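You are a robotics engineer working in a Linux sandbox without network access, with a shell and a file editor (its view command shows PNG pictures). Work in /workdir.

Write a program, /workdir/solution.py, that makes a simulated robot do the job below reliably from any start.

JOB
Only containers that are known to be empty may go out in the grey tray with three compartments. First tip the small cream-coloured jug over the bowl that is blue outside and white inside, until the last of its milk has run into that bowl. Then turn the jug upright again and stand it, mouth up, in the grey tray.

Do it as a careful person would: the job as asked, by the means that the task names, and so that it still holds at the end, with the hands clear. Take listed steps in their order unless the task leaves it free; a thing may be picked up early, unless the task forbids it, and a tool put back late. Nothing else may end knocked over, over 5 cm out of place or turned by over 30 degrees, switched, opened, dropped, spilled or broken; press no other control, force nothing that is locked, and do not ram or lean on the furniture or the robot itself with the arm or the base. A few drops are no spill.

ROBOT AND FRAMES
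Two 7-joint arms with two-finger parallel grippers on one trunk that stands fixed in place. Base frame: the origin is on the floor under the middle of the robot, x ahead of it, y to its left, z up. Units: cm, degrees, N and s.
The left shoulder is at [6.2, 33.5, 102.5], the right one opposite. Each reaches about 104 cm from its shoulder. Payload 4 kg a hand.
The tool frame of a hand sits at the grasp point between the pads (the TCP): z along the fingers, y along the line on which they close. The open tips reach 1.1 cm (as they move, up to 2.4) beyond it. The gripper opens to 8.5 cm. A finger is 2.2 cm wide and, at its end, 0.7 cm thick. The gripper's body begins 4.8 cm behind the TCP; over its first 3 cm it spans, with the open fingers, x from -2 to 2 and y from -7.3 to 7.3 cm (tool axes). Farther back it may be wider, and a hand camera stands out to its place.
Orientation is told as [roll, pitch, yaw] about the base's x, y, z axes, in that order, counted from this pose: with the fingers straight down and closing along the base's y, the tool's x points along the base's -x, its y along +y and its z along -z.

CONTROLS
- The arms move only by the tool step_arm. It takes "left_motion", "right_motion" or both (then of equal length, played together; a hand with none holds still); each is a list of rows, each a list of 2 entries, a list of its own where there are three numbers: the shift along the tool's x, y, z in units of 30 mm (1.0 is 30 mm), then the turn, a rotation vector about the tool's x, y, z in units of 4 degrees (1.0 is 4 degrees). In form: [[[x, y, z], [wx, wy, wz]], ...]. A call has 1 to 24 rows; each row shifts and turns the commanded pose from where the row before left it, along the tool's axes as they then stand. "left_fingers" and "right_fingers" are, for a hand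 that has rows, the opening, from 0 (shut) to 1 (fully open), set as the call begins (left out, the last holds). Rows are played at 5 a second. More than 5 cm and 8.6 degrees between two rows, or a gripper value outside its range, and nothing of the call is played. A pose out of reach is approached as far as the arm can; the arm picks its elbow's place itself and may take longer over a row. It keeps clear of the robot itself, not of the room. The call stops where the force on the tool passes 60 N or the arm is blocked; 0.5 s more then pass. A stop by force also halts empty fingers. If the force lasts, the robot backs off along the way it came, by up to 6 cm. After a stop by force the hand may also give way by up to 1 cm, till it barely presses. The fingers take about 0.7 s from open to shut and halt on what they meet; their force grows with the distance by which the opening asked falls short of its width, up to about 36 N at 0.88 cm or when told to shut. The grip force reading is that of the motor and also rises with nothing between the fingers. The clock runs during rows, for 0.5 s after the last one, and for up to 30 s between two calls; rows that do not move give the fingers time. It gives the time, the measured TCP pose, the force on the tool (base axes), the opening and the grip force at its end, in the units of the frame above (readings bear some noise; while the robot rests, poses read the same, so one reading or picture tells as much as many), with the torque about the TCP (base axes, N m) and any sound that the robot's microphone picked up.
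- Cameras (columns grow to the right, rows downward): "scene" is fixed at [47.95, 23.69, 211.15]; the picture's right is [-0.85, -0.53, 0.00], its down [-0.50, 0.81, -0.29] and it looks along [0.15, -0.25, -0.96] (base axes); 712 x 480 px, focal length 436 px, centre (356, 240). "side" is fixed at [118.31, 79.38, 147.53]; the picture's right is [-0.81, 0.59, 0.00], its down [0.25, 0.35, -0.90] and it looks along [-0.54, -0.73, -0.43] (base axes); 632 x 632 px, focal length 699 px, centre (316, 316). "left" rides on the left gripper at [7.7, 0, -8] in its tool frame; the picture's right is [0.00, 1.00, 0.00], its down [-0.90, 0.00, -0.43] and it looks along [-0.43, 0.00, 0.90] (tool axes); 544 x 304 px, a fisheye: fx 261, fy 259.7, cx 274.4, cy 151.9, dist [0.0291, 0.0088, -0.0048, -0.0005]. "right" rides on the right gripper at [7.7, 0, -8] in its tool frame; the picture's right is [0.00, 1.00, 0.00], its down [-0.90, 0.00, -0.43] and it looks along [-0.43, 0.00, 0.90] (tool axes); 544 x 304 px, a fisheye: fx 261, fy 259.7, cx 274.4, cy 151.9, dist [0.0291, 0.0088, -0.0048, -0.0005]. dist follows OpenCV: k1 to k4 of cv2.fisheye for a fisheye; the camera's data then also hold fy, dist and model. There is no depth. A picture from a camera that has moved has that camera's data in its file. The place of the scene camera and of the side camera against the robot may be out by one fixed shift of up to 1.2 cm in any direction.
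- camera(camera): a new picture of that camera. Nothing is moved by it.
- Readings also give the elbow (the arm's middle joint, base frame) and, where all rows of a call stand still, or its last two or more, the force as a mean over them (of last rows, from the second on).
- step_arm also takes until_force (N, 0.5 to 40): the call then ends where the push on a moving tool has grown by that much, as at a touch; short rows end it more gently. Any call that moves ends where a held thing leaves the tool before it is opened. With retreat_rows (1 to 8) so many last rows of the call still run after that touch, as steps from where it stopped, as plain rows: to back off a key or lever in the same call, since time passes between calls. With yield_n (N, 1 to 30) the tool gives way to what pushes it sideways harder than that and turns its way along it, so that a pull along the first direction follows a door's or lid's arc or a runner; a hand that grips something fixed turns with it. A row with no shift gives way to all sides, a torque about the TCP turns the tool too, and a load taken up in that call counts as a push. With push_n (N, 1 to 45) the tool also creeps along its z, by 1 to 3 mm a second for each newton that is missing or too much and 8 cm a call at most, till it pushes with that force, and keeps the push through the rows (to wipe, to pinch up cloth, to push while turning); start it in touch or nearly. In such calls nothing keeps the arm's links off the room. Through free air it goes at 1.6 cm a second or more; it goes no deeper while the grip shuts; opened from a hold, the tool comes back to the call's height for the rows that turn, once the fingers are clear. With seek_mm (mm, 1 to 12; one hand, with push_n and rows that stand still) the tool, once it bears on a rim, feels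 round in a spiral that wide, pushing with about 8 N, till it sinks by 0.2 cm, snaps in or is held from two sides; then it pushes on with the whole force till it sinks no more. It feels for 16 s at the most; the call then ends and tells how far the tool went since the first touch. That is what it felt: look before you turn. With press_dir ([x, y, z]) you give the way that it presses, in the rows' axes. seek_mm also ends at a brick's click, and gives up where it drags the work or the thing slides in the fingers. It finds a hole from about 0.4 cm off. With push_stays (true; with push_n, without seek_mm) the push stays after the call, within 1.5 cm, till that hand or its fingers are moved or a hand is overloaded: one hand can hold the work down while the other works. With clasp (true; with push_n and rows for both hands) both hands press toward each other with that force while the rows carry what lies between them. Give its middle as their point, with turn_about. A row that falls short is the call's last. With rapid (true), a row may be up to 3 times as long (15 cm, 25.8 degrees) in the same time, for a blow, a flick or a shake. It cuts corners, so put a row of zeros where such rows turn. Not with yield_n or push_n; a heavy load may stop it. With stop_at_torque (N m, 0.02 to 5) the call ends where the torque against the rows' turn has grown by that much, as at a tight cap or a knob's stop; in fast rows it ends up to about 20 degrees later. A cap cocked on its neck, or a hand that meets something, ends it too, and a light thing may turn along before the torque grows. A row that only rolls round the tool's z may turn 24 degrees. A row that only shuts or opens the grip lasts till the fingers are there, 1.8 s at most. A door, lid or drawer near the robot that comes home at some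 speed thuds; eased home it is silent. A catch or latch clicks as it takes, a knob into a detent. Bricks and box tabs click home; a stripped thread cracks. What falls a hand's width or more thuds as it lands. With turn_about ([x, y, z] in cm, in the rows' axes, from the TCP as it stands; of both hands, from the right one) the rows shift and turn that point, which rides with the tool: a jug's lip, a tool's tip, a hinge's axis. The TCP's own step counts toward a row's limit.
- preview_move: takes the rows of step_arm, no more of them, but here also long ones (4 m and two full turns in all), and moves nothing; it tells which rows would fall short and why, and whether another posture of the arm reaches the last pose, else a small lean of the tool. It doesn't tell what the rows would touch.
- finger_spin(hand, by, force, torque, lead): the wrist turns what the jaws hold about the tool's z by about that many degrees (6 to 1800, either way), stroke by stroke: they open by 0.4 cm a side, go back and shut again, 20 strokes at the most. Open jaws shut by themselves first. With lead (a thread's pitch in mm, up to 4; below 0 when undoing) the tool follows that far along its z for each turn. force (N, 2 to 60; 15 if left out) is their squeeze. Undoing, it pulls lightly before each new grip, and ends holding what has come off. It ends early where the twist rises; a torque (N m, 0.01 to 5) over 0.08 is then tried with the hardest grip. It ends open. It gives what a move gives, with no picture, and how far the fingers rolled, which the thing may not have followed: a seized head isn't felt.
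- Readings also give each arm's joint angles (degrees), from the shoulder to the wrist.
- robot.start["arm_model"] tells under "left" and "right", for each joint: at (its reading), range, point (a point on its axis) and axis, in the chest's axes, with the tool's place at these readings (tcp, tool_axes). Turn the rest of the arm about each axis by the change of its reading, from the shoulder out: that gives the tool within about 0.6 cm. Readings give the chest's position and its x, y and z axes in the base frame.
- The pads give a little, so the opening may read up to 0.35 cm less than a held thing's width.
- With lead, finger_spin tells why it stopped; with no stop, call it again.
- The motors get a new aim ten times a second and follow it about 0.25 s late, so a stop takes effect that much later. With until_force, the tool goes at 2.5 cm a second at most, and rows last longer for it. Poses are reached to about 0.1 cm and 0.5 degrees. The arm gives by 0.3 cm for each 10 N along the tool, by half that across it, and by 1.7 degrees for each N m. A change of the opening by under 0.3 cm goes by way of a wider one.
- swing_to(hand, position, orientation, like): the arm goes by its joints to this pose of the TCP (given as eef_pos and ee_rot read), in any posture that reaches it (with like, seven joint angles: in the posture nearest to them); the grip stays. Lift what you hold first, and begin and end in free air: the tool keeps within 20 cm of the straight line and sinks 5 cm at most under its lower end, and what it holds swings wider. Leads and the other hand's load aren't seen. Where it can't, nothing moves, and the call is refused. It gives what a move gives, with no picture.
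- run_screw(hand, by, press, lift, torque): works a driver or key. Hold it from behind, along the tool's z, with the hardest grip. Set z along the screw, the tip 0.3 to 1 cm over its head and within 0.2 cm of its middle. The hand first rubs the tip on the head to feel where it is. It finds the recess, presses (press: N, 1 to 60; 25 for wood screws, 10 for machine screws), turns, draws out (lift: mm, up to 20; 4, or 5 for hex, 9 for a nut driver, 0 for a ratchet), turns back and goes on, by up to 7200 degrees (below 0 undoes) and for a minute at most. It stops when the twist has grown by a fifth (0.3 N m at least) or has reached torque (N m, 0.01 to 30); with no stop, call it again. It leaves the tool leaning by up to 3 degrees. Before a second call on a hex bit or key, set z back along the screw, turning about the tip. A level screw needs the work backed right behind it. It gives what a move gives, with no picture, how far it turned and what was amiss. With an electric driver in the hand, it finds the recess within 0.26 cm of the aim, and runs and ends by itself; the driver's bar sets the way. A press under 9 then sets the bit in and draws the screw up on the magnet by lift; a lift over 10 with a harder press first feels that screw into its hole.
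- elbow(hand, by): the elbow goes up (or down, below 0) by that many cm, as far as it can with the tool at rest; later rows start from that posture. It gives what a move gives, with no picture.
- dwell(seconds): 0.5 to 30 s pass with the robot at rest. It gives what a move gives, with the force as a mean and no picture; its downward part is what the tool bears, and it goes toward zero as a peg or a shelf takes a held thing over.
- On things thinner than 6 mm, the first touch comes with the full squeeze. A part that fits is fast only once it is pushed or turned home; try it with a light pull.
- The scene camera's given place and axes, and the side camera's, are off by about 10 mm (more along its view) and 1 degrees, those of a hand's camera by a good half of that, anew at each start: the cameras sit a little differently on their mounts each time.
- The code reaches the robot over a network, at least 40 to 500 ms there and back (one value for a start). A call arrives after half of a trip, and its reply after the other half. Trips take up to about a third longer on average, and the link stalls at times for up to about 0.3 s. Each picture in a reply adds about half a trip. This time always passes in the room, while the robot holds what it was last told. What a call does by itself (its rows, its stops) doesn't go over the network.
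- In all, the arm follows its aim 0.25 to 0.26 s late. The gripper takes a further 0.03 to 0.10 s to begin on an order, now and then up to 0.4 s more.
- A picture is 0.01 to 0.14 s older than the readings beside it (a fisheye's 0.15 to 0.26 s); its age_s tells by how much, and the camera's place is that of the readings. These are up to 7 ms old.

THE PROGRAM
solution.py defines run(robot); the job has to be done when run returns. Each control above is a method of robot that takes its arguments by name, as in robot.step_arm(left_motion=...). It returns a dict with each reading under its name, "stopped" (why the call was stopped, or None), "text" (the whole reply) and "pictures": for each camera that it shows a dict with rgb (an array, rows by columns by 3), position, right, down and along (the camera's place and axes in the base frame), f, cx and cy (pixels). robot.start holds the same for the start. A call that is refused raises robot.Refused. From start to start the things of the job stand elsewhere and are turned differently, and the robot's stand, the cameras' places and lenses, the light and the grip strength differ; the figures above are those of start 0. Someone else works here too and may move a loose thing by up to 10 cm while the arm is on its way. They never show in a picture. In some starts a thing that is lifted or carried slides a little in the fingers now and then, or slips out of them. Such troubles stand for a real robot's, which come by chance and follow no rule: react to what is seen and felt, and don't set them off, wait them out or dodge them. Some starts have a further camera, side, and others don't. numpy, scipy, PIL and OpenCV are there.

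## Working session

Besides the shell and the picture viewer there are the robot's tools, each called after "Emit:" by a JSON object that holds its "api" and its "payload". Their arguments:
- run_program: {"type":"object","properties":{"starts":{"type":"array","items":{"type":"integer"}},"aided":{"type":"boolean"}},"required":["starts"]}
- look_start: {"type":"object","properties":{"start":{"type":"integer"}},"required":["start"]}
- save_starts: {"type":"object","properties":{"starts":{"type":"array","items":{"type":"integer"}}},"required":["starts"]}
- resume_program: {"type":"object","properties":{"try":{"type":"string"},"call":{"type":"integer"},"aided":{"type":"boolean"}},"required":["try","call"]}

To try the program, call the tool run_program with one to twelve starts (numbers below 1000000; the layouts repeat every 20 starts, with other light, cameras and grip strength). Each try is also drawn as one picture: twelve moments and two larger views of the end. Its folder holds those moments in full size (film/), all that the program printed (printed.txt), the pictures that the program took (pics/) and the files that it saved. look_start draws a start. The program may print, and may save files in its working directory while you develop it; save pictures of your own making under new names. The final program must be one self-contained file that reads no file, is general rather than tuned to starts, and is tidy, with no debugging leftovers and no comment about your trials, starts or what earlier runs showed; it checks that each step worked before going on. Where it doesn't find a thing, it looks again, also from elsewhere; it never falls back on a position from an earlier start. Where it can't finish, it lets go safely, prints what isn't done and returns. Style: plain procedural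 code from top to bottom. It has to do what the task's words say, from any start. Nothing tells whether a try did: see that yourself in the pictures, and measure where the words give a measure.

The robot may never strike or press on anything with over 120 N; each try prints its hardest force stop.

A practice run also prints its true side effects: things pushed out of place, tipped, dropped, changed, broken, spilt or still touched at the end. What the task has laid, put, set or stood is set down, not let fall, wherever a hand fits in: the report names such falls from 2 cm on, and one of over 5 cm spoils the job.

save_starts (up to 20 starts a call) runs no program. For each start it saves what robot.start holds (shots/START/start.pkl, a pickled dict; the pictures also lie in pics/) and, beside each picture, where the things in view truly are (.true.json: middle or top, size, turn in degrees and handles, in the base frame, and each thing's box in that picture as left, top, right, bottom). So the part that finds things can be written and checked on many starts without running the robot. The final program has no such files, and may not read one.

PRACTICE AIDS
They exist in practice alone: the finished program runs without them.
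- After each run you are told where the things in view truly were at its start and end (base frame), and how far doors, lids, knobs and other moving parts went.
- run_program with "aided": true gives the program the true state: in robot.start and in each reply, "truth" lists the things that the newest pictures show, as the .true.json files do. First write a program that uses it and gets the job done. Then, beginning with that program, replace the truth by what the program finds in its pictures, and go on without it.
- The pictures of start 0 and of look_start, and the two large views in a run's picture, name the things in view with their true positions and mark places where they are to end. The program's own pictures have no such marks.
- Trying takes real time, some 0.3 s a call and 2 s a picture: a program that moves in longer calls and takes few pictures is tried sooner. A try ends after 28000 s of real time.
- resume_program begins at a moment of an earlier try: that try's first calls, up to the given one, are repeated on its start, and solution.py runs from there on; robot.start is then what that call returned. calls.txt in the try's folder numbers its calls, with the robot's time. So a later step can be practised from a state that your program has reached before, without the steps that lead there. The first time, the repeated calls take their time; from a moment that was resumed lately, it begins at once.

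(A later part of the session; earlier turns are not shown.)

View /tmp/m0.png

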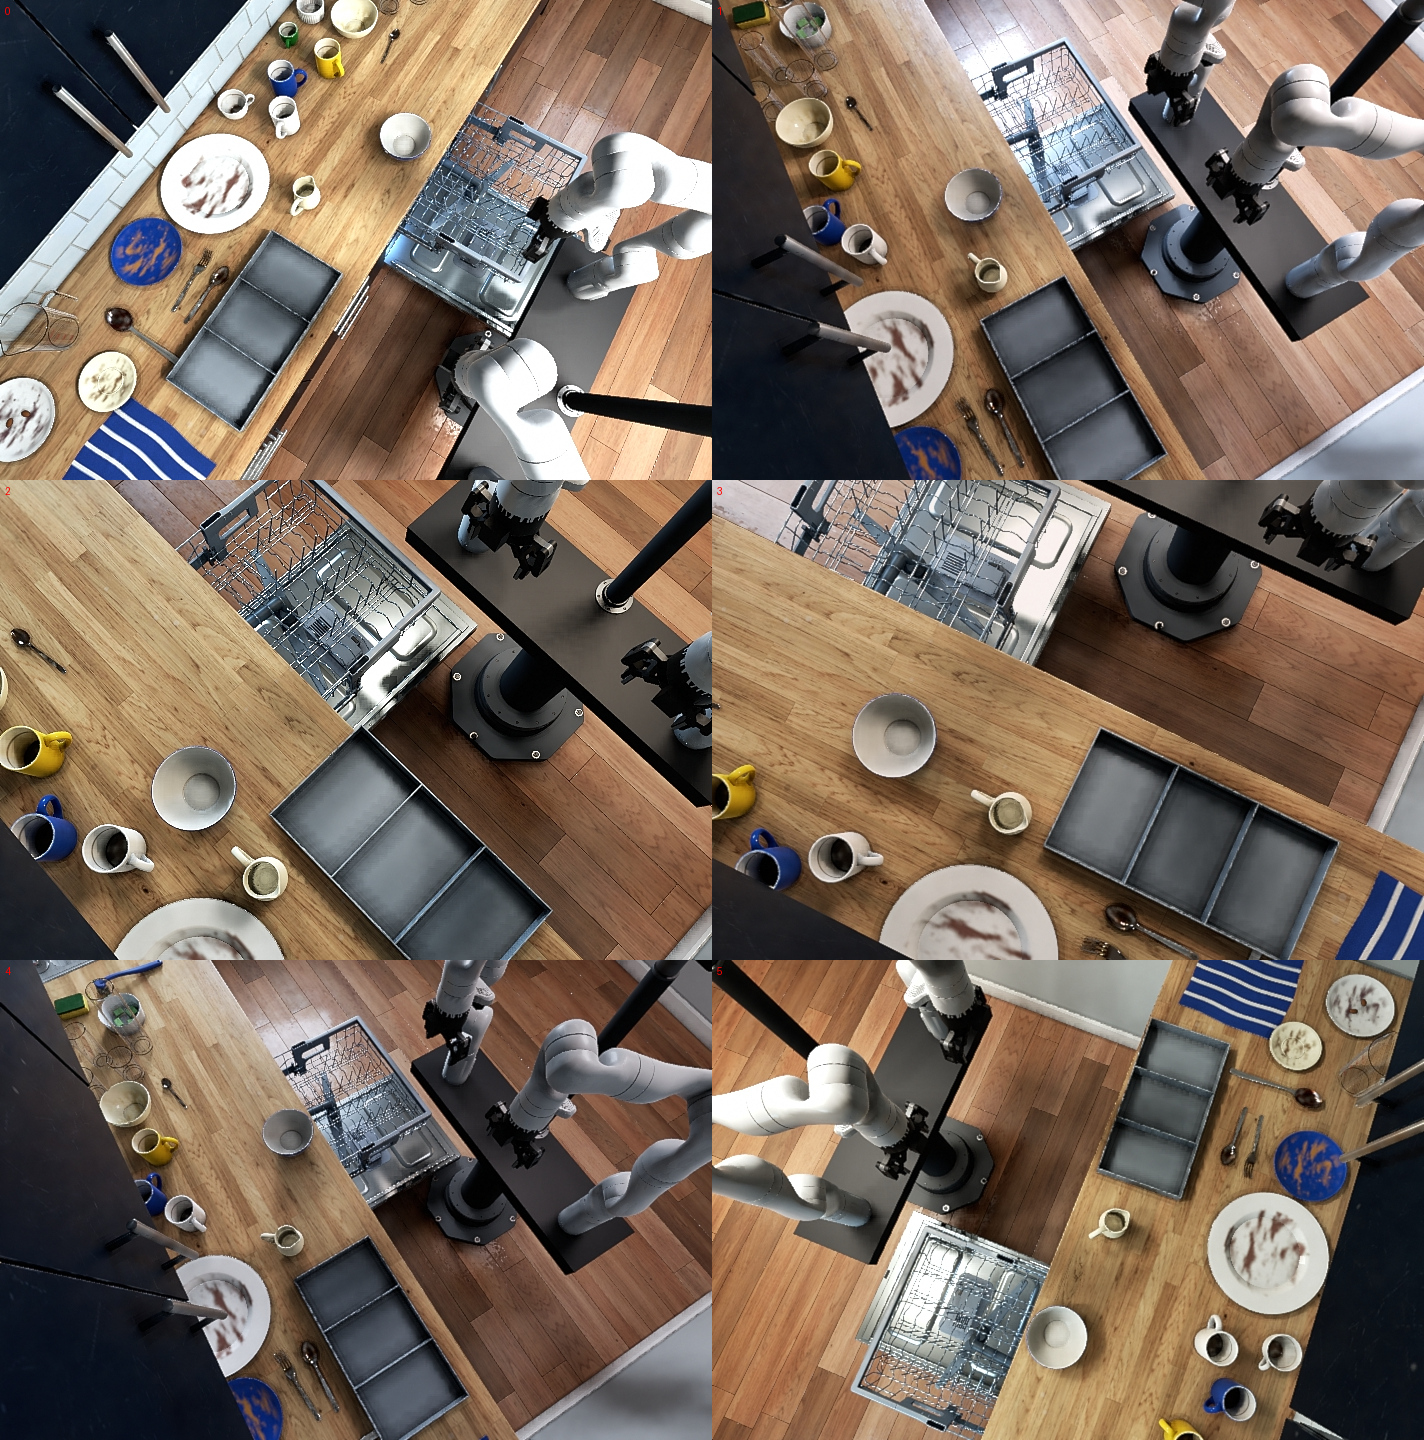

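View /tmp/m1.png

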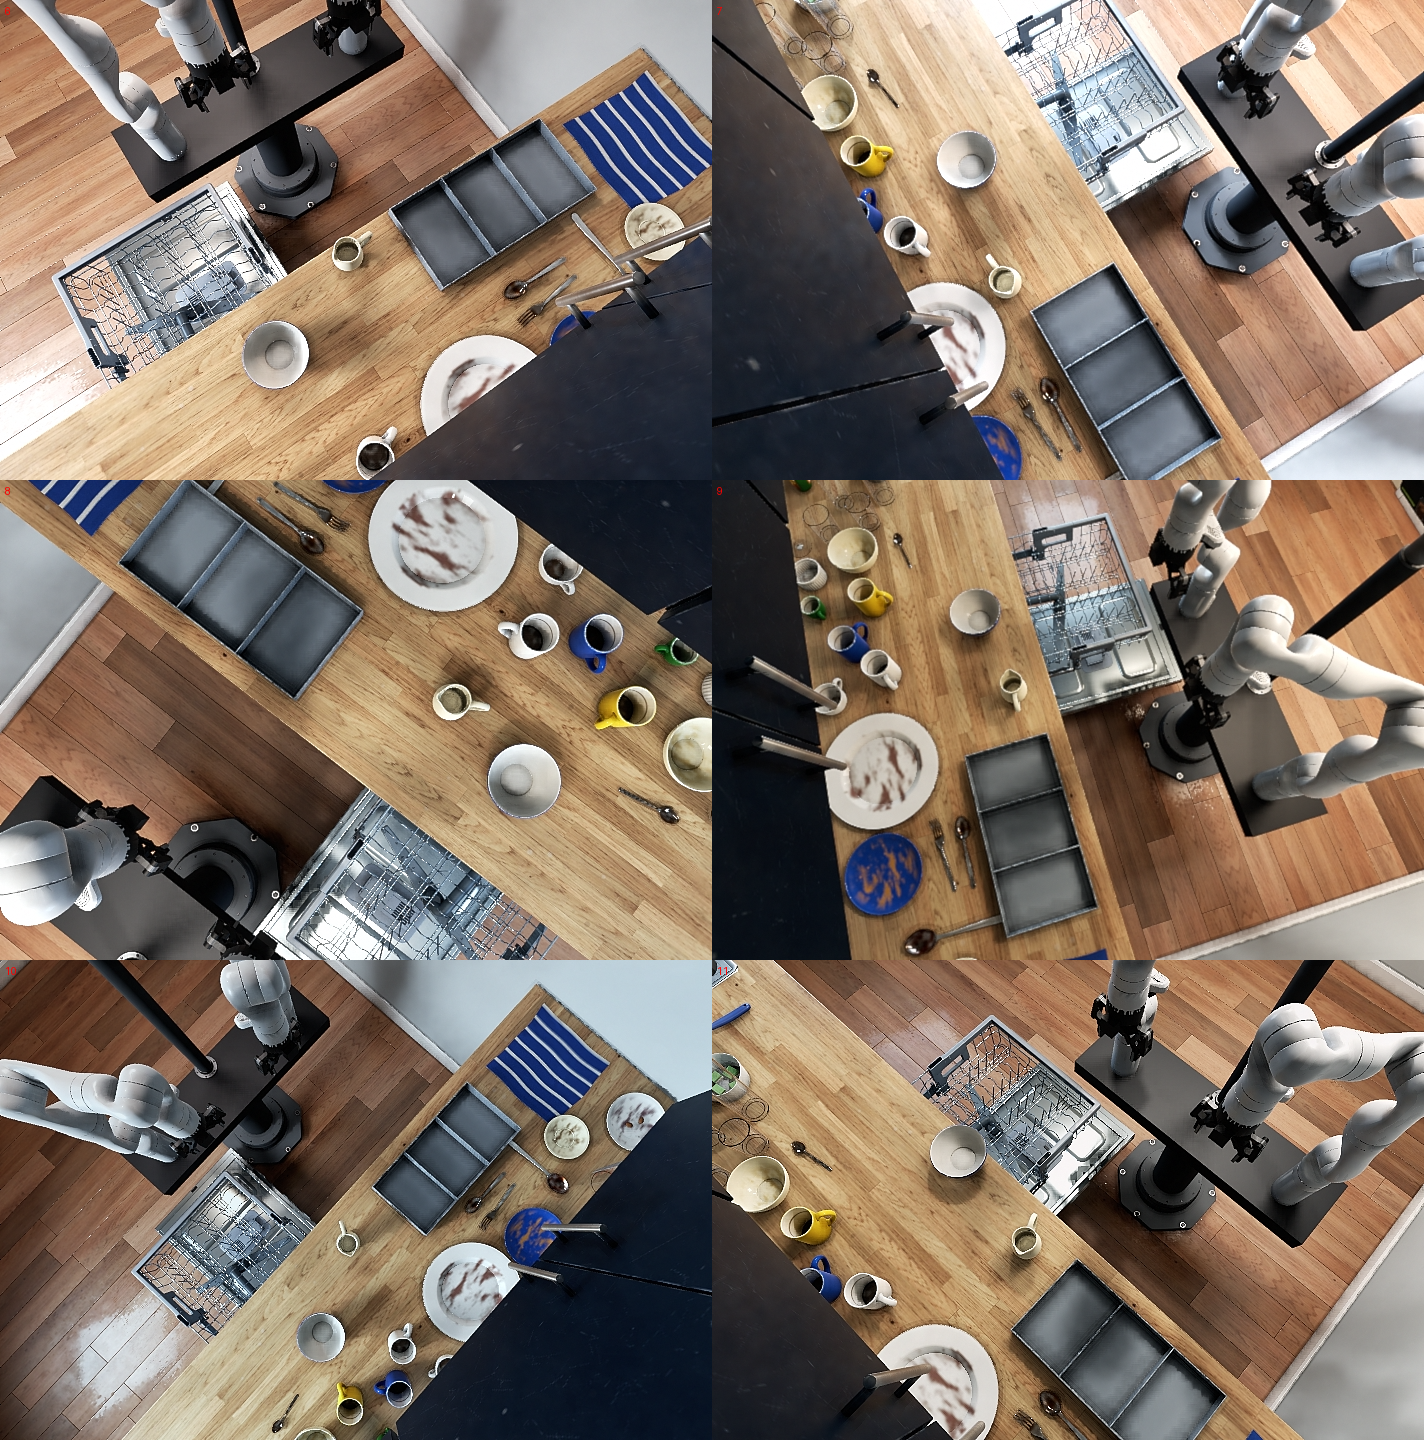

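View /tmp/m2.png

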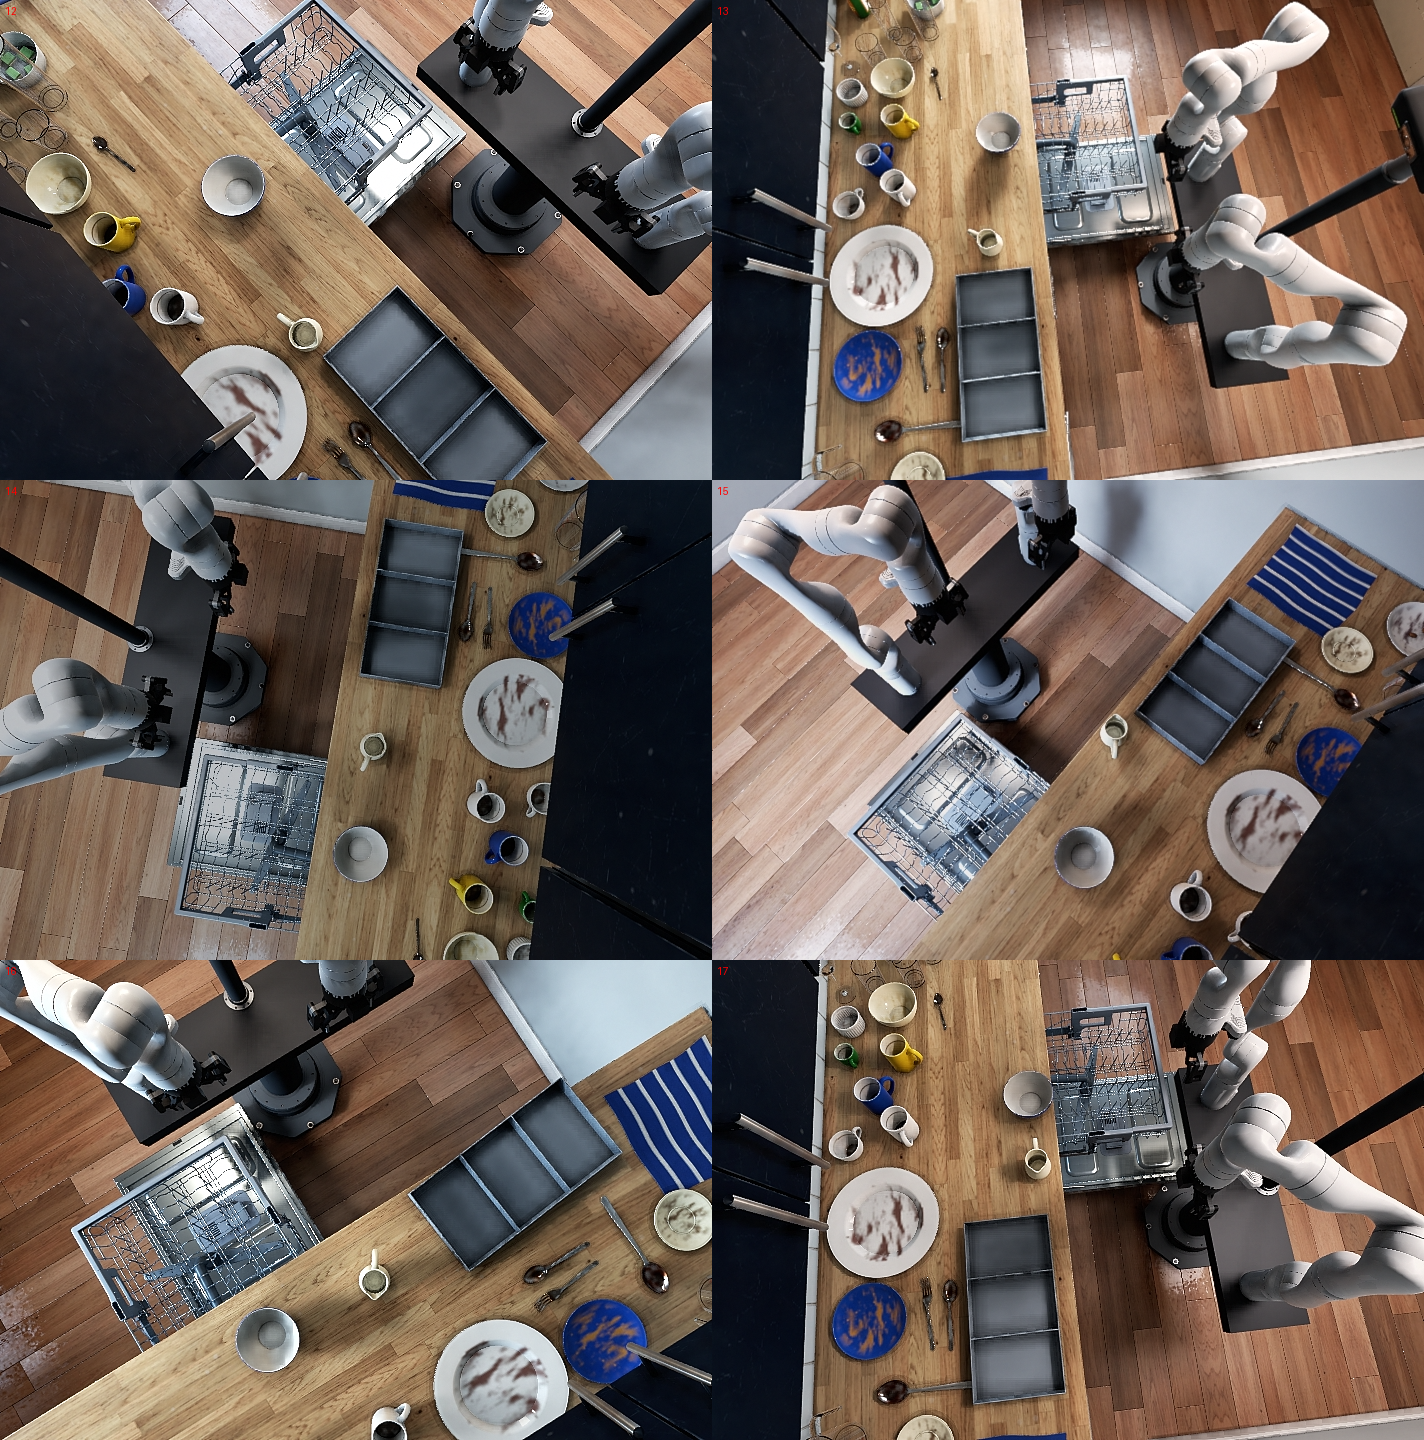

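```bash
cd /workdir; python3 -c "
from PIL import Image, ImageDraw
import json,pickle
W=Image.new('RGB',(280*5,280*4))
for s in range(20):
    d=pickle.load(open(f'shots/{s}/start.pkl','rb'))
    p=d['pictures']['side']; print(s,p['position'],p['f'],p['rgb'].shape, d['pictures']['left']['rgb'].shape, d['pictures']['left']['f'],d['pictures']['left'].get('model'), d['pictures']['left']['position']-d['left_eef_pos'],d['pictures']['left']['along'])
    im=Image.fromarray(p['rgb'])
    for t in json.load(open(f'shots/{s}/pics/000_side.true.json'))['things']:
        if t['name']=='milk jug':
            b=t['box']; cx=(b[0]+b[2])/2; cy=(b[1]+b[3])/2; r=max(b[2]-b[0],b[3]-b[1])*0.65
            c=im.crop((int(cx-r),int(cy-r),int(cx+r),int(cy+r))).resize((280,280),Image.BICUBIC); ImageDraw.Draw(c).text((5,5),str(s),fill='red')
            W.paste(c,((s%5)*280,(s//5)*280))
W.save('/tmp/j.png')
"
```

```text
0 [118.31  79.38 147.53] 699.3 (632, 632, 3) (304, 544, 3) 261.0 fisheye [-7.67  0.05  8.  ] [ 4.301e-01  3.000e-04 -9.027e-01]
1 [ 78.66 -85.35 143.36] 729.3 (632, 632, 3) (304, 544, 3) 261.0 fisheye [-7.72 -0.06  7.99] [ 4.304e-01 -7.000e-04 -9.027e-01]
2 [ 16.64 -77.86 131.66] 617.9 (632, 632, 3) (304, 544, 3) 261.0 fisheye [-7.69  0.05  7.98] [ 4.308e-01 -9.000e-04 -9.025e-01]
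3 [ 38.02 -90.08 150.34] 730.9 (632, 632, 3) (304, 544, 3) 261.0 fisheye [-7.67  0.01  8.  ] [ 4.306e-01  3.000e-04 -9.026e-01]
4 [ 97.83 -79.5  145.44] 697.8 (632, 632, 3) (304, 544, 3) 261.0 fisheye [-7.65  0.01  7.97] [ 4.292e-01 -8.000e-04 -9.032e-01]
5 [ 78.02 -96.11 146.47] 703.5 (632, 632, 3) (304, 544, 3) 261.0 fisheye [-7.71  0.    7.99] [ 0.4311 -0.0011 -0.9023]
6 [ 66.2  -96.58 132.02] 665.8 (632, 632, 3) (304, 544, 3) 261.0 fisheye [-7.7  -0.08  8.  ] [ 4.301e-01  4.000e-04 -9.027e-01]
7 [  2.35 -78.78 150.36] 644.1 (632, 632, 3) (304, 544, 3) 261.0 fisheye [-7.69 -0.03  8.  ] [ 4.301e-01 -2.000e-04 -9.028e-01]
8 [ 74.11 -97.13 143.63] 693.7 (632, 632, 3) (304, 544, 3) 261.0 fisheye [-7.69  0.03  8.01] [ 4.302e-01  1.000e-04 -9.028e-01]
9 [ 63.79 -96.8  132.28] 648.9 (632, 632, 3) (304, 544, 3) 261.0 fisheye [-7.66  0.01  7.98] [ 4.302e-01  7.000e-04 -9.027e-01]
10 [  77.   -129.12  160.88] 868.2 (632, 632, 3) (304, 544, 3) 261.0 fisheye [-7.69  0.07  8.  ] [ 0.4289 -0.0014 -0.9033]
11 [ 21.41 -82.75 139.74] 765.1 (632, 632, 3) (304, 544, 3) 261.0 fisheye [-7.72 -0.04  7.98] [ 0.4289 -0.0013 -0.9034]
12 [  79.34 -102.09  143.23] 725.6 (632, 632, 3) (304, 544, 3) 261.0 fisheye [-7.67 -0.03  8.  ] [ 4.303e-01 -3.000e-04 -9.027e-01]
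13 [ 75.71 -98.55 139.64] 715.3 (632, 632, 3) (304, 544, 3) 261.0 fisheye [-7.74 -0.01  7.99] [ 0.4292 -0.001  -0.9032]
14 [  90.02 -104.55  143.33] 708.6 (632, 632, 3) (304, 544, 3) 261.0 fisheye [-7.67 -0.03  8.  ] [ 4.298e-01 -1.000e-04 -9.029e-01]
15 [ 96.63 -94.66 142.45] 710.6 (632, 632, 3) (304, 544, 3) 261.0 fisheye [-7.7   0.04  8.01] [ 4.293e-01  2.000e-04 -9.032e-01]
16 [-28.57 -94.91 148.45] 868.2 (632, 632, 3) (304, 544, 3) 261.0 fisheye [-7.73  0.01  7.99] [ 4.301e-01 -9.000e-04 -9.028e-01]
17 [ 94.11 -80.11 132.91] 670.8 (632, 632, 3) (304, 544, 3) 261.0 fisheye [-7.68 -0.04  8.01] [ 4.294e-01 -5.000e-04 -9.031e-01]
18 [ 78.55 -91.9  141.34] 699.7 (632, 632, 3) (304, 544, 3) 261.0 fisheye [-7.7  -0.02  8.  ] [ 4.305e-01  1.000e-04 -9.026e-01]
19 [  61.69 -101.38  143.54] 750.4 (632, 632, 3) (304, 544, 3) 261.0 fisheye [-7.74  0.02  7.96] [ 0.4316 -0.0014 -0.9021]
```

View /tmp/j.png

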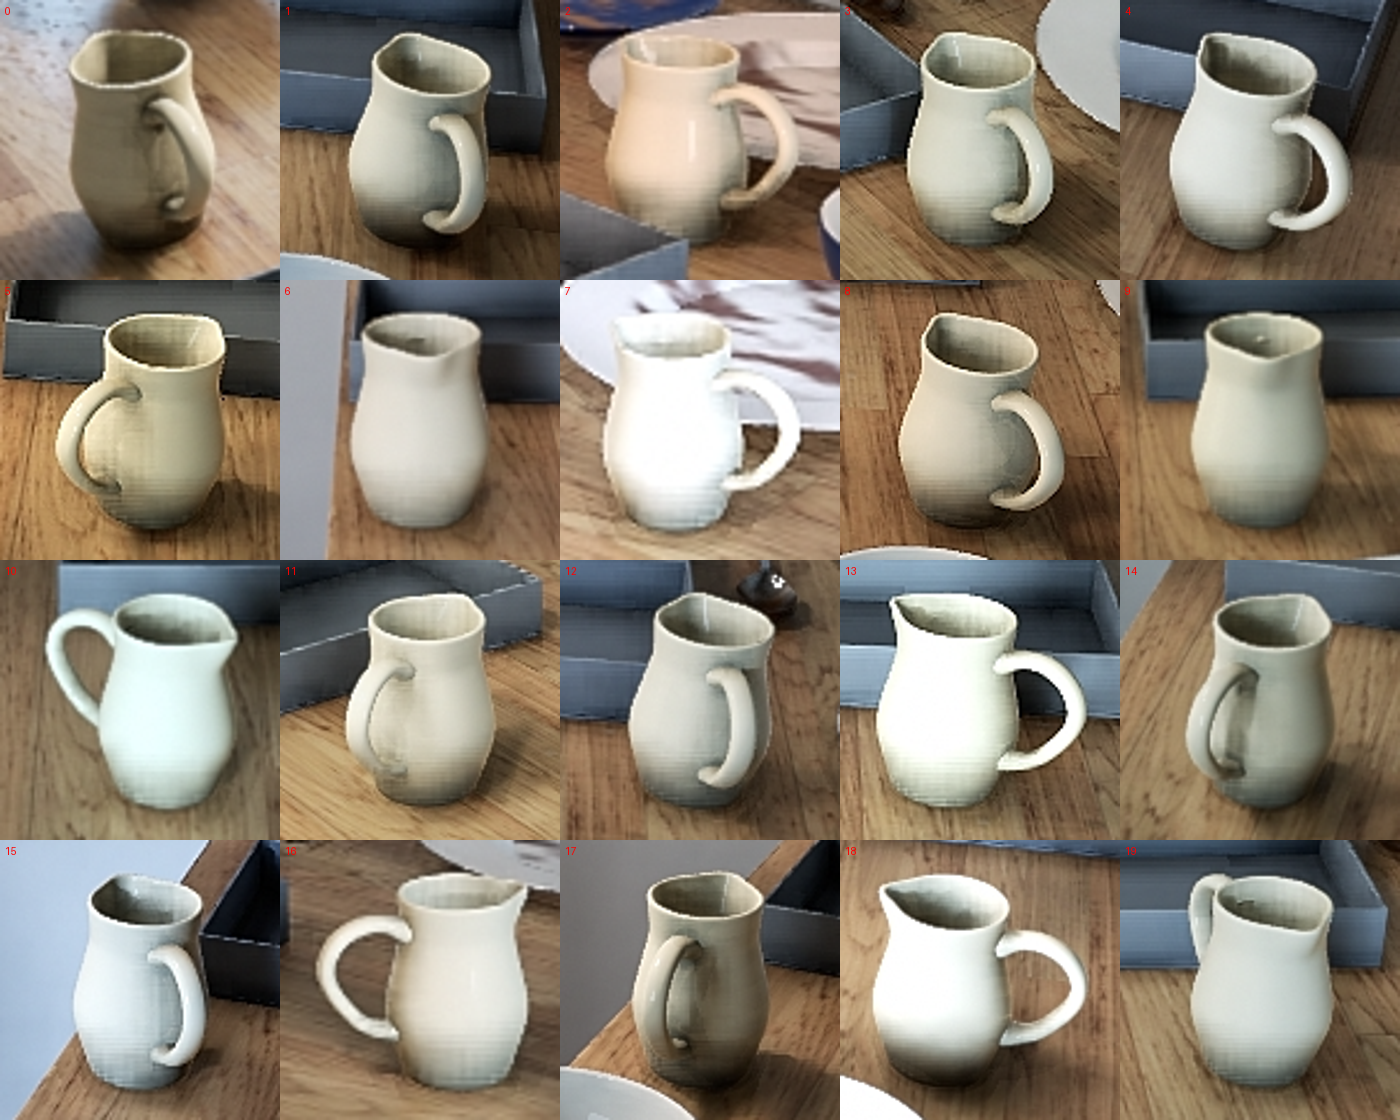

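```bash
mkdir -p /workdir/dev; cd /workdir/dev; cat > common.py <<'E'
import pickle,json,glob,numpy as np,cv2
def load(s):
    d=pickle.load(open(f'/workdir/shots/{s}/start.pkl','rb'))
    T={}
    for f in glob.glob(f'/workdir/shots/{s}/pics/*.true.json'):
        for t in json.load(open(f))['things']: T[t['name']]=t
    return d,T
def project(p,P):
    d=np.asarray(P,float)-p['position']
    x,y,z=d@p['right'],d@p['down'],d@p['along']
    if p.get('model')=='fisheye':
        r=np.hypot(x,y)+1e-9; th=np.arctan2(r,z); k=p['dist']
        td=th*(1+k[0]*th**2+k[1]*th**4+k[2]*th**6+k[3]*th**8)
        return np.stack([p['cx']+p['f']*td*x/r,p['cy']+p['fy']*td*y/r],-1)
    return np.stack([p['cx']+p['f']*x/z,p['cy']+p['f']*y/z],-1)
def jug_true(t):
    a=np.radians(t['yaw']); h=np.array([np.cos(a),np.sin(a),0])
    c=np.array(t['centre'])-2.0*h; c[2]=t['foot_top_z'][0]
    return c,h
E
cat > prof.py <<'E'
from common import *
out=[]
for s in [16,18,13,7]:
    d,T=load(s); p=d['pictures']['side']; c,h=jug_true(T['milk jug'])
    u,v=np.meshgrid(np.arange(-7,10,1/40),np.arange(13,-3,-1/40))
    P=c+u[...,None]*h+v[...,None]*np.array([0,0,1])
    uv=project(p,P).astype(np.float32)
    im=cv2.remap(p['rgb'],uv[...,0]-.5,uv[...,1]-.5,cv2.INTER_CUBIC)
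    for k in range(-7,10): cv2.line(im,((k+7)*40,0),((k+7)*40,640),(255,0,0) if k==0 else (0,150,255),1)
    for k in range(-3,13): cv2.line(im,(0,(13-k)*40),(680,(13-k)*40),(255,0,0) if k in(0,10) else (0,150,255),1)
    out.append(im)
    v=c-p['position']; print(s,np.degrees(np.arctan2(v[2],np.hypot(v[0],v[1]))),np.degrees(np.arccos(v[:2]@h[:2]/np.hypot(v[0],v[1]))))
cv2.imwrite('/tmp/p.png',np.vstack([np.hstack(out[:2]),np.hstack(out[2:])])[...,::-1])
E
python3 prof.py
```

```text
16 -22.245147014850662 109.4414564897149
18 -34.91314848949553 102.99691074936757
13 -27.9028506472476 118.10625388398759
7 -27.78638466051335 123.16525337887188
```

View /tmp/p.png

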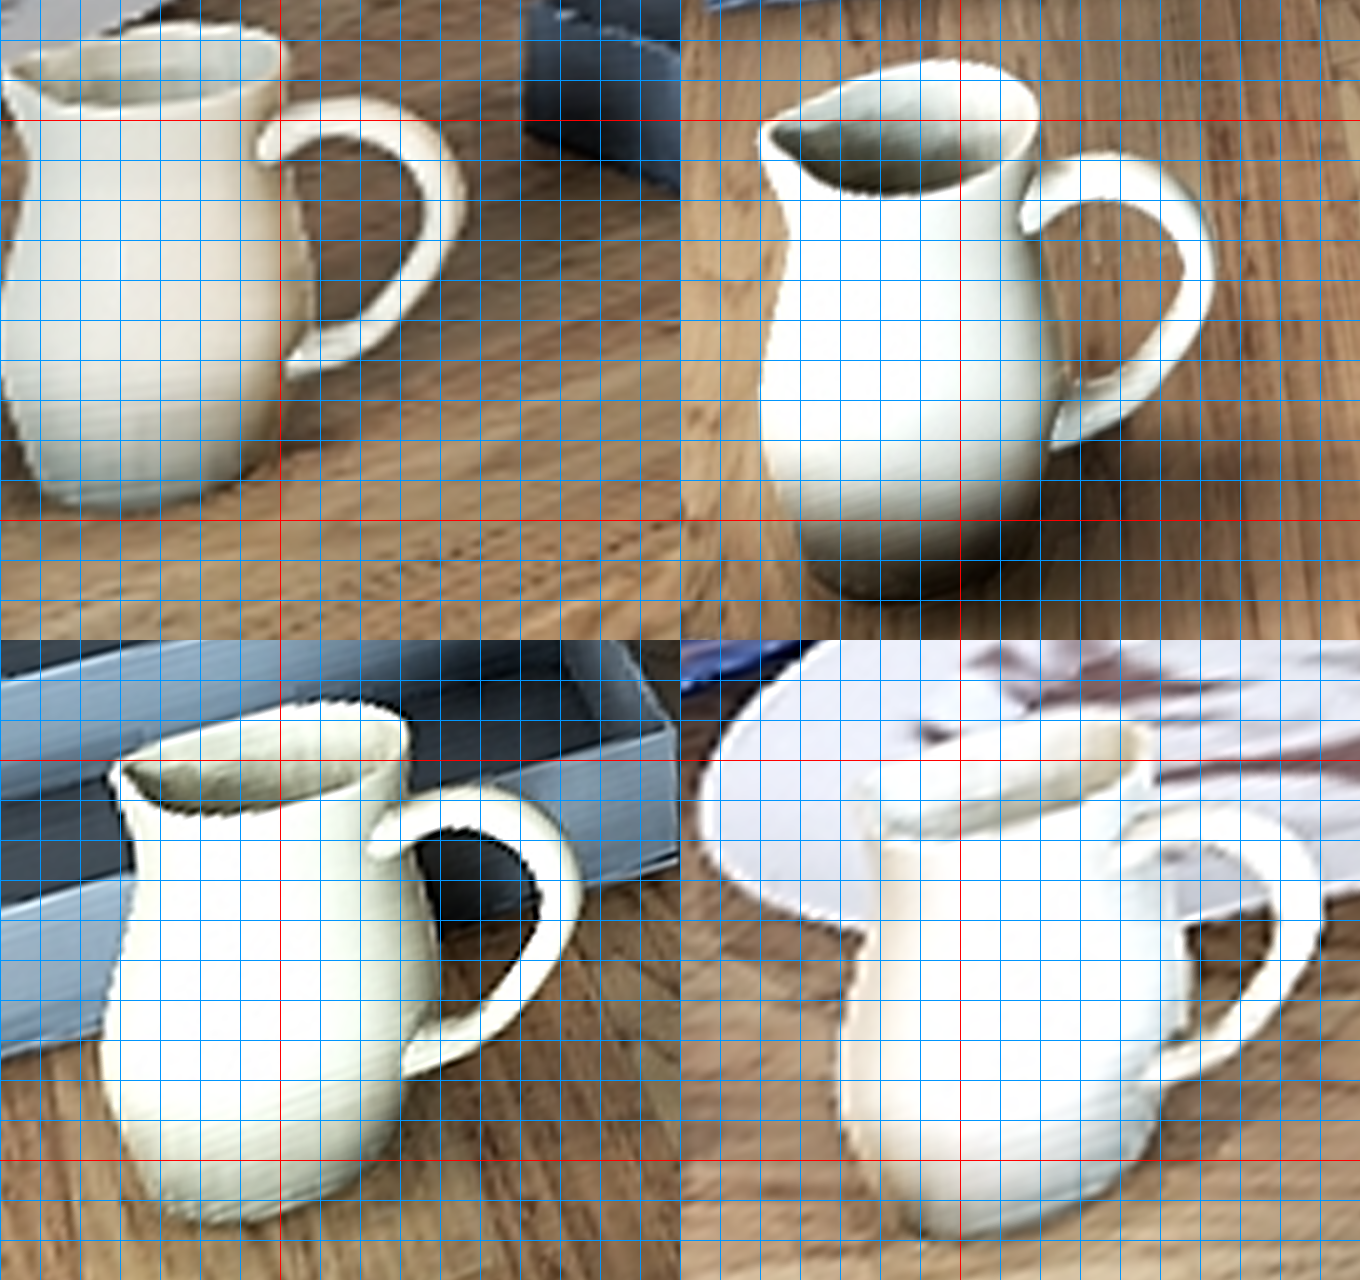

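```bash
cd /workdir; cat > dev/base.py <<'E'
import numpy as np, cv2, pickle
from scipy.spatial.transform import Rotation as Rot, Slerp
R0=np.diag([-1.,1,-1])
def pose(r,h='right'):
    return np.array(r[h+'_eef_pos'],float), Rot.from_euler('xyz',r[h+'_ee_rot'],degrees=True).as_matrix()@R0
def rpy(R): return Rot.from_matrix(R@R0).as_euler('xyz',degrees=True).tolist()
def side_R(az,al):
    az,al=np.radians([az,al])
    z=np.array([np.cos(az)*np.cos(al),np.sin(az)*np.cos(al),-np.sin(al)])
    y=np.array([np.sin(az),-np.cos(az),0]); return np.stack([np.cross(y,z),y,z],1)
def rows_for(p,R,poses,step=3.0,turn=7.0):
    rows=[]
    for q,S in poses:
        rv=Rot.from_matrix(R.T@S).as_rotvec()
        n=max(1,int(np.ceil(max(np.linalg.norm(q-p)/step,np.degrees(np.linalg.norm(rv))/turn))))
        for i in range(n):
            Ri=R@Rot.from_rotvec(rv*i/n).as_matrix()
            rows.append([(Ri.T@(q-p)/n/3).tolist(),(np.degrees(rv)/n/4).tolist()])
        p,R=q,S
    return rows
class S: r=None
def show(tag,r,h='right'):
    print(tag,r['time_s'],r['stopped'],r[h+'_eef_pos'],r[h+'_ee_rot'],'F',r[h+'_contact_force'],'T',r[h+'_wrist_torque'],'w',r[h+'_gripper_width'],r[h+'_grip_force'],r[h+'_joint angles'],r[h+'_elbow'],list(r.get('pictures',{})))
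def go(robot,poses,tag='',h='right',step=3.0,turn=7.0,**kw):
    rows=rows_for(*pose(S.r,h),poses,step,turn)
    for i in range(0,len(rows),24):
        S.r=robot.step_arm(**{h+'_motion':rows[i:i+24]},**kw)
        if S.r['stopped']: break
    show(tag,S.r,h); return S.r
def fingers(robot,v,h='right',n=4):
    S.r=robot.step_arm(**{h+'_motion':[[[0,0,0],[0,0,0]]]*n,h+'_fingers':v}); show('fingers',S.r,h); return S.r
def truth(r): return {t['name']:t for t in r['truth']}
def jug_true(t):
    a=np.radians(t['yaw']); h=np.array([np.cos(a),np.sin(a),0])
    c=np.array(t['centre'])-2.0*h; c[2]=t['foot_top_z'][0]
    return c,h
UP=np.array([0,0,1.])
E
cat dev/base.py > solution.py; cat >> solution.py <<'E'
def run(robot):
    S.r=robot.start; T=truth(S.r); print(T)
    c,h=jug_true(T['milk jug']); b=np.array(T['clean cereal bowl']['centre']); b[2]=97.8
    az=T['milk jug']['yaw']-90
    R=side_R(az,20); a=np.array([np.cos(np.radians(az)),np.sin(np.radians(az)),0])
    g=c+UP*6.3
    V=side_R(az,45)
    p0,Rs=pose(S.r)
    pv=robot.preview_move(right_motion=rows_for(p0,Rs,[(g-12*a+16*UP,V)],300,200)); print(pv)
    S.r=robot.swing_to(hand='right',position=(g-12*a+16*UP).tolist(),orientation=rpy(V)); show('swing',S.r); print(S.r['text'])
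    robot.camera(camera='right')
    r=go(robot,[(g-9*R[:,2],R)],'pre'); print(r['text'])
    robot.camera(camera='right')
    go(robot,[(g,R)],'in',step=1.0)
    robot.camera(camera='right');robot.camera(camera='side')
    fingers(robot,0.0,n=6)
    robot.camera(camera='right')
    go(robot,[(g+UP*8,R)],'lift',step=1.5)
    S.r=robot.dwell(seconds=1); show('dwell',S.r)
    lip=c-3.7*h+10*UP; lip_t=R.T@(lip-g)
    def at(th,z):
        Q=Rot.from_rotvec(np.cross(UP,-h)*np.radians(th)).as_matrix()@R
        return b+UP*z+h*1.5-Q@lip_t,Q
    go(robot,[at(0,12.5)],'over')
    for th,z in [(30,12),(50,10),(60,9),(70,8),(80,7),(90,6),(100,6),(110,6),(120,6),(130,6)]:
        r=go(robot,[at(th,z)],'tilt %d'%th,step=1.5,turn=3); print([l for l in r['text'].split('\n') if not l.startswith(('left_','right_','chest'))])
        r=robot.dwell(seconds=1); show('   dwell',r)
        r=robot.camera(camera='right');r=robot.camera(camera='side'); print(r['truth'])
    go(robot,[at(90,6),at(60,9),at(30,12),at(0,12.5)],'back')
    robot.camera(camera='right')
    t=np.array(T['cutlery tray']['centre'])+[0,-15.6,0]; t[2]=91.5+6.3
    Q=side_R(30,20)
    go(robot,[(t+UP*9,Q)],'tray')
    robot.camera(camera='right')
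    go(robot,[(t+UP*1.5,Q)],'down')
    r=go(robot,[(t-UP*1.5,Q)],'touch',step=0.25,until_force=4); print(r['text'])
    fingers(robot,1.0)
    p,Q=pose(S.r)
    go(robot,[(p-Q[:,2]*9,Q),(p-Q[:,2]*12+UP*10,Q)],'out')
    robot.camera(camera='right')
E
```

```text
(no output)
```

Emit:
{"api": "run_program", "payload": {"starts": [9], "aided": true}}

```text
start 9: the program ran to its end; ended at 72 s after 62 calls; force stops 0; side effects: milk jug tipped; milk jug is still touched; picture: runs/002_start9/film.png
truly, at the start (base frame, cm): milk jug middle [74.0, -11.5, 96.0], turned 87.0 degrees; clean cereal bowl middle [78.6, -39.1, 94.4], turned 84.0 degrees; cutlery tray middle [80.0, 25.0, 93.2], turned -90.0 degrees
truly, at the end (base frame, cm): milk jug middle [68.8, 8.3, 108.8], turned 141.0 degrees; clean cereal bowl middle [78.6, -39.1, 94.4], turned 84.0 degrees; cutlery tray middle [79.4, 25.1, 93.2], turned -92.0 degrees; used spoon middle [97.5, 26.0, 91.9], turned -93.0 degrees; cutlery drawer middle [90.1, 5.3, 75.1], slid to 0.0 (shut 0.0, open 42.0); used fork middle [103.5, 25.0, 92.1], turned -86.0 degrees
truly, parts that move: left rack release button slides from 0 (shut) to 3 (open) mm: -0 at the start, -0 to -0 on the way, -0 at the end; cutlery drawer slides from 0 (shut) to 420 (open) mm: 0 at the start, 0 to 0 on the way, 0 at the end; left folding tine row turns from 0 (shut) to 68 (open) degrees: 0 at the start, 0 to 0 on the way, 0 at the end; bowl drawer slides from 0 (shut) to 420 (open) mm: 0 at the start, 0 to 0 on the way, 0 at the end
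0, 95.7], 'size': [11.6, 7.8, 9.5], 'yaw': -140.0, 'tilt': 0, 'foot_top_z': [91.0, 100.5], 'handles': [[110.9, -44.5, 96.5]]}, {'name': 'used teaspoon', 'centre': [96.5, -71.0, 91.7], 'size': [14.0, 2.9, 1.4], 'yaw': -82.0, 'tilt': 0, 'foot_top_z': [91.0, 92.4], 'handles': [[96.2, -69.1, 91.7]]}]
back 60.6 None [78.73, -33.87, 106.72] [0.0, 70.1, 177.2] F [0.6, -0.2, -2.1] T [-0.02, 0.0, 0.02] w 6.74 21.4 [-136.8, -61.6, -91.9, 102.3, 46.8, -53.7, -95.4] [32.46, -6.44, 121.99] []
tray 64.5 None [80.04, 9.19, 106.4] [0.3, 69.8, -149.5] F [-0.3, 0.5, -2.9] T [-0.01, 0.02, -0.01] w 6.68 20.9 [-120.1, -65.3, -100.7, 75.1, 52.5, -44.5, -106.7] [23.87, 0.71, 119.44] []
down 66.1 None [80.04, 9.73, 99.44] [-0.1, 70.1, -150.3] F [-0.4, 0.1, -2.4] T [-0.03, 0.0, -0.03] w 6.68 20.6 [-119.3, -72.5, -101.5, 78.1, 40.7, -44.6, -100.2] [24.61, 2.62, 114.44] []
touch 67.8 stopped in row 6 (right hand): the force on the tool changed by as much as was asked; the commanded pose now lies on the row's line, as far along as the tool got [80.13, 9.53, 98.98] [-0.2, 70.3, -150.4] F [0.0, 0.2, -0.1] T [-0.02, -0.08, -0.01] w 6.68 20.4 [-119.5, -73.0, -101.7, 78.5, 39.6, -44.9, -99.4] [24.69, 2.91, 114.45] []
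time_s: 67.8
left_eef_pos: [36.0, 10.86, 122.9]
left_ee_rot: [0.0, 0.0, 0.0]
left_contact_force: [-1.1, -0.3, -0.9]
left_wrist_torque: [0.01, -0.03, 0.03]
left_gripper_width: 8.52
left_grip_force: 0.1
left_joint angles: [29.1, 10.6, -9.7, 61.1, 1.9, 108.5, 142.0]
left_elbow: [12.92, 29.87, 144.05]
right_eef_pos: [80.13, 9.53, 98.98]
right_ee_rot: [-0.2, 70.3, -150.4]
right_contact_force: [0.0, 0.2, -0.1]
right_wrist_torque: [-0.02, -0.08, -0.01]
right_gripper_width: 6.68
right_grip_force: 20.4
right_joint angles: [-119.5, -73.0, -101.7, 78.5, 39.6, -44.9, -99.4]
right_elbow: [24.69, 2.91, 114.45]
right joints allow a turn about the tool's z of: [160.0, -360.0]
chest position: [0.0, 0.0, 102.5]
chest axes: [[1.0, 0.0, 0.0], [0.0, 1.0, 0.0], [0.0, 0.0, 1.0]]
stopped in row 6 (right hand): the force on the tool changed by as much as was asked; the commanded pose now lies on the row's line, as far along as the tool got
fingers 69.5 None [80.0, 9.56, 98.97] [0.0, 70.3, -150.2] F [0.4, 0.5, -0.5] T [-0.01, -0.02, 0.03] w 8.5 0.1 [-119.3, -73.0, -101.6, 78.6, 39.6, -44.9, -99.3] [24.51, 2.9, 114.27] []
out 71.5 None [70.46, 4.13, 112.81] [0.1, 69.9, -150.1] F [-0.5, 1.5, -1.9] T [-0.12, 0.0, -0.03] w 8.5 0.0 [-108.3, -54.7, -92.1, 94.2, 57.6, -51.5, -101.1] [15.74, 0.31, 126.39] []
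```

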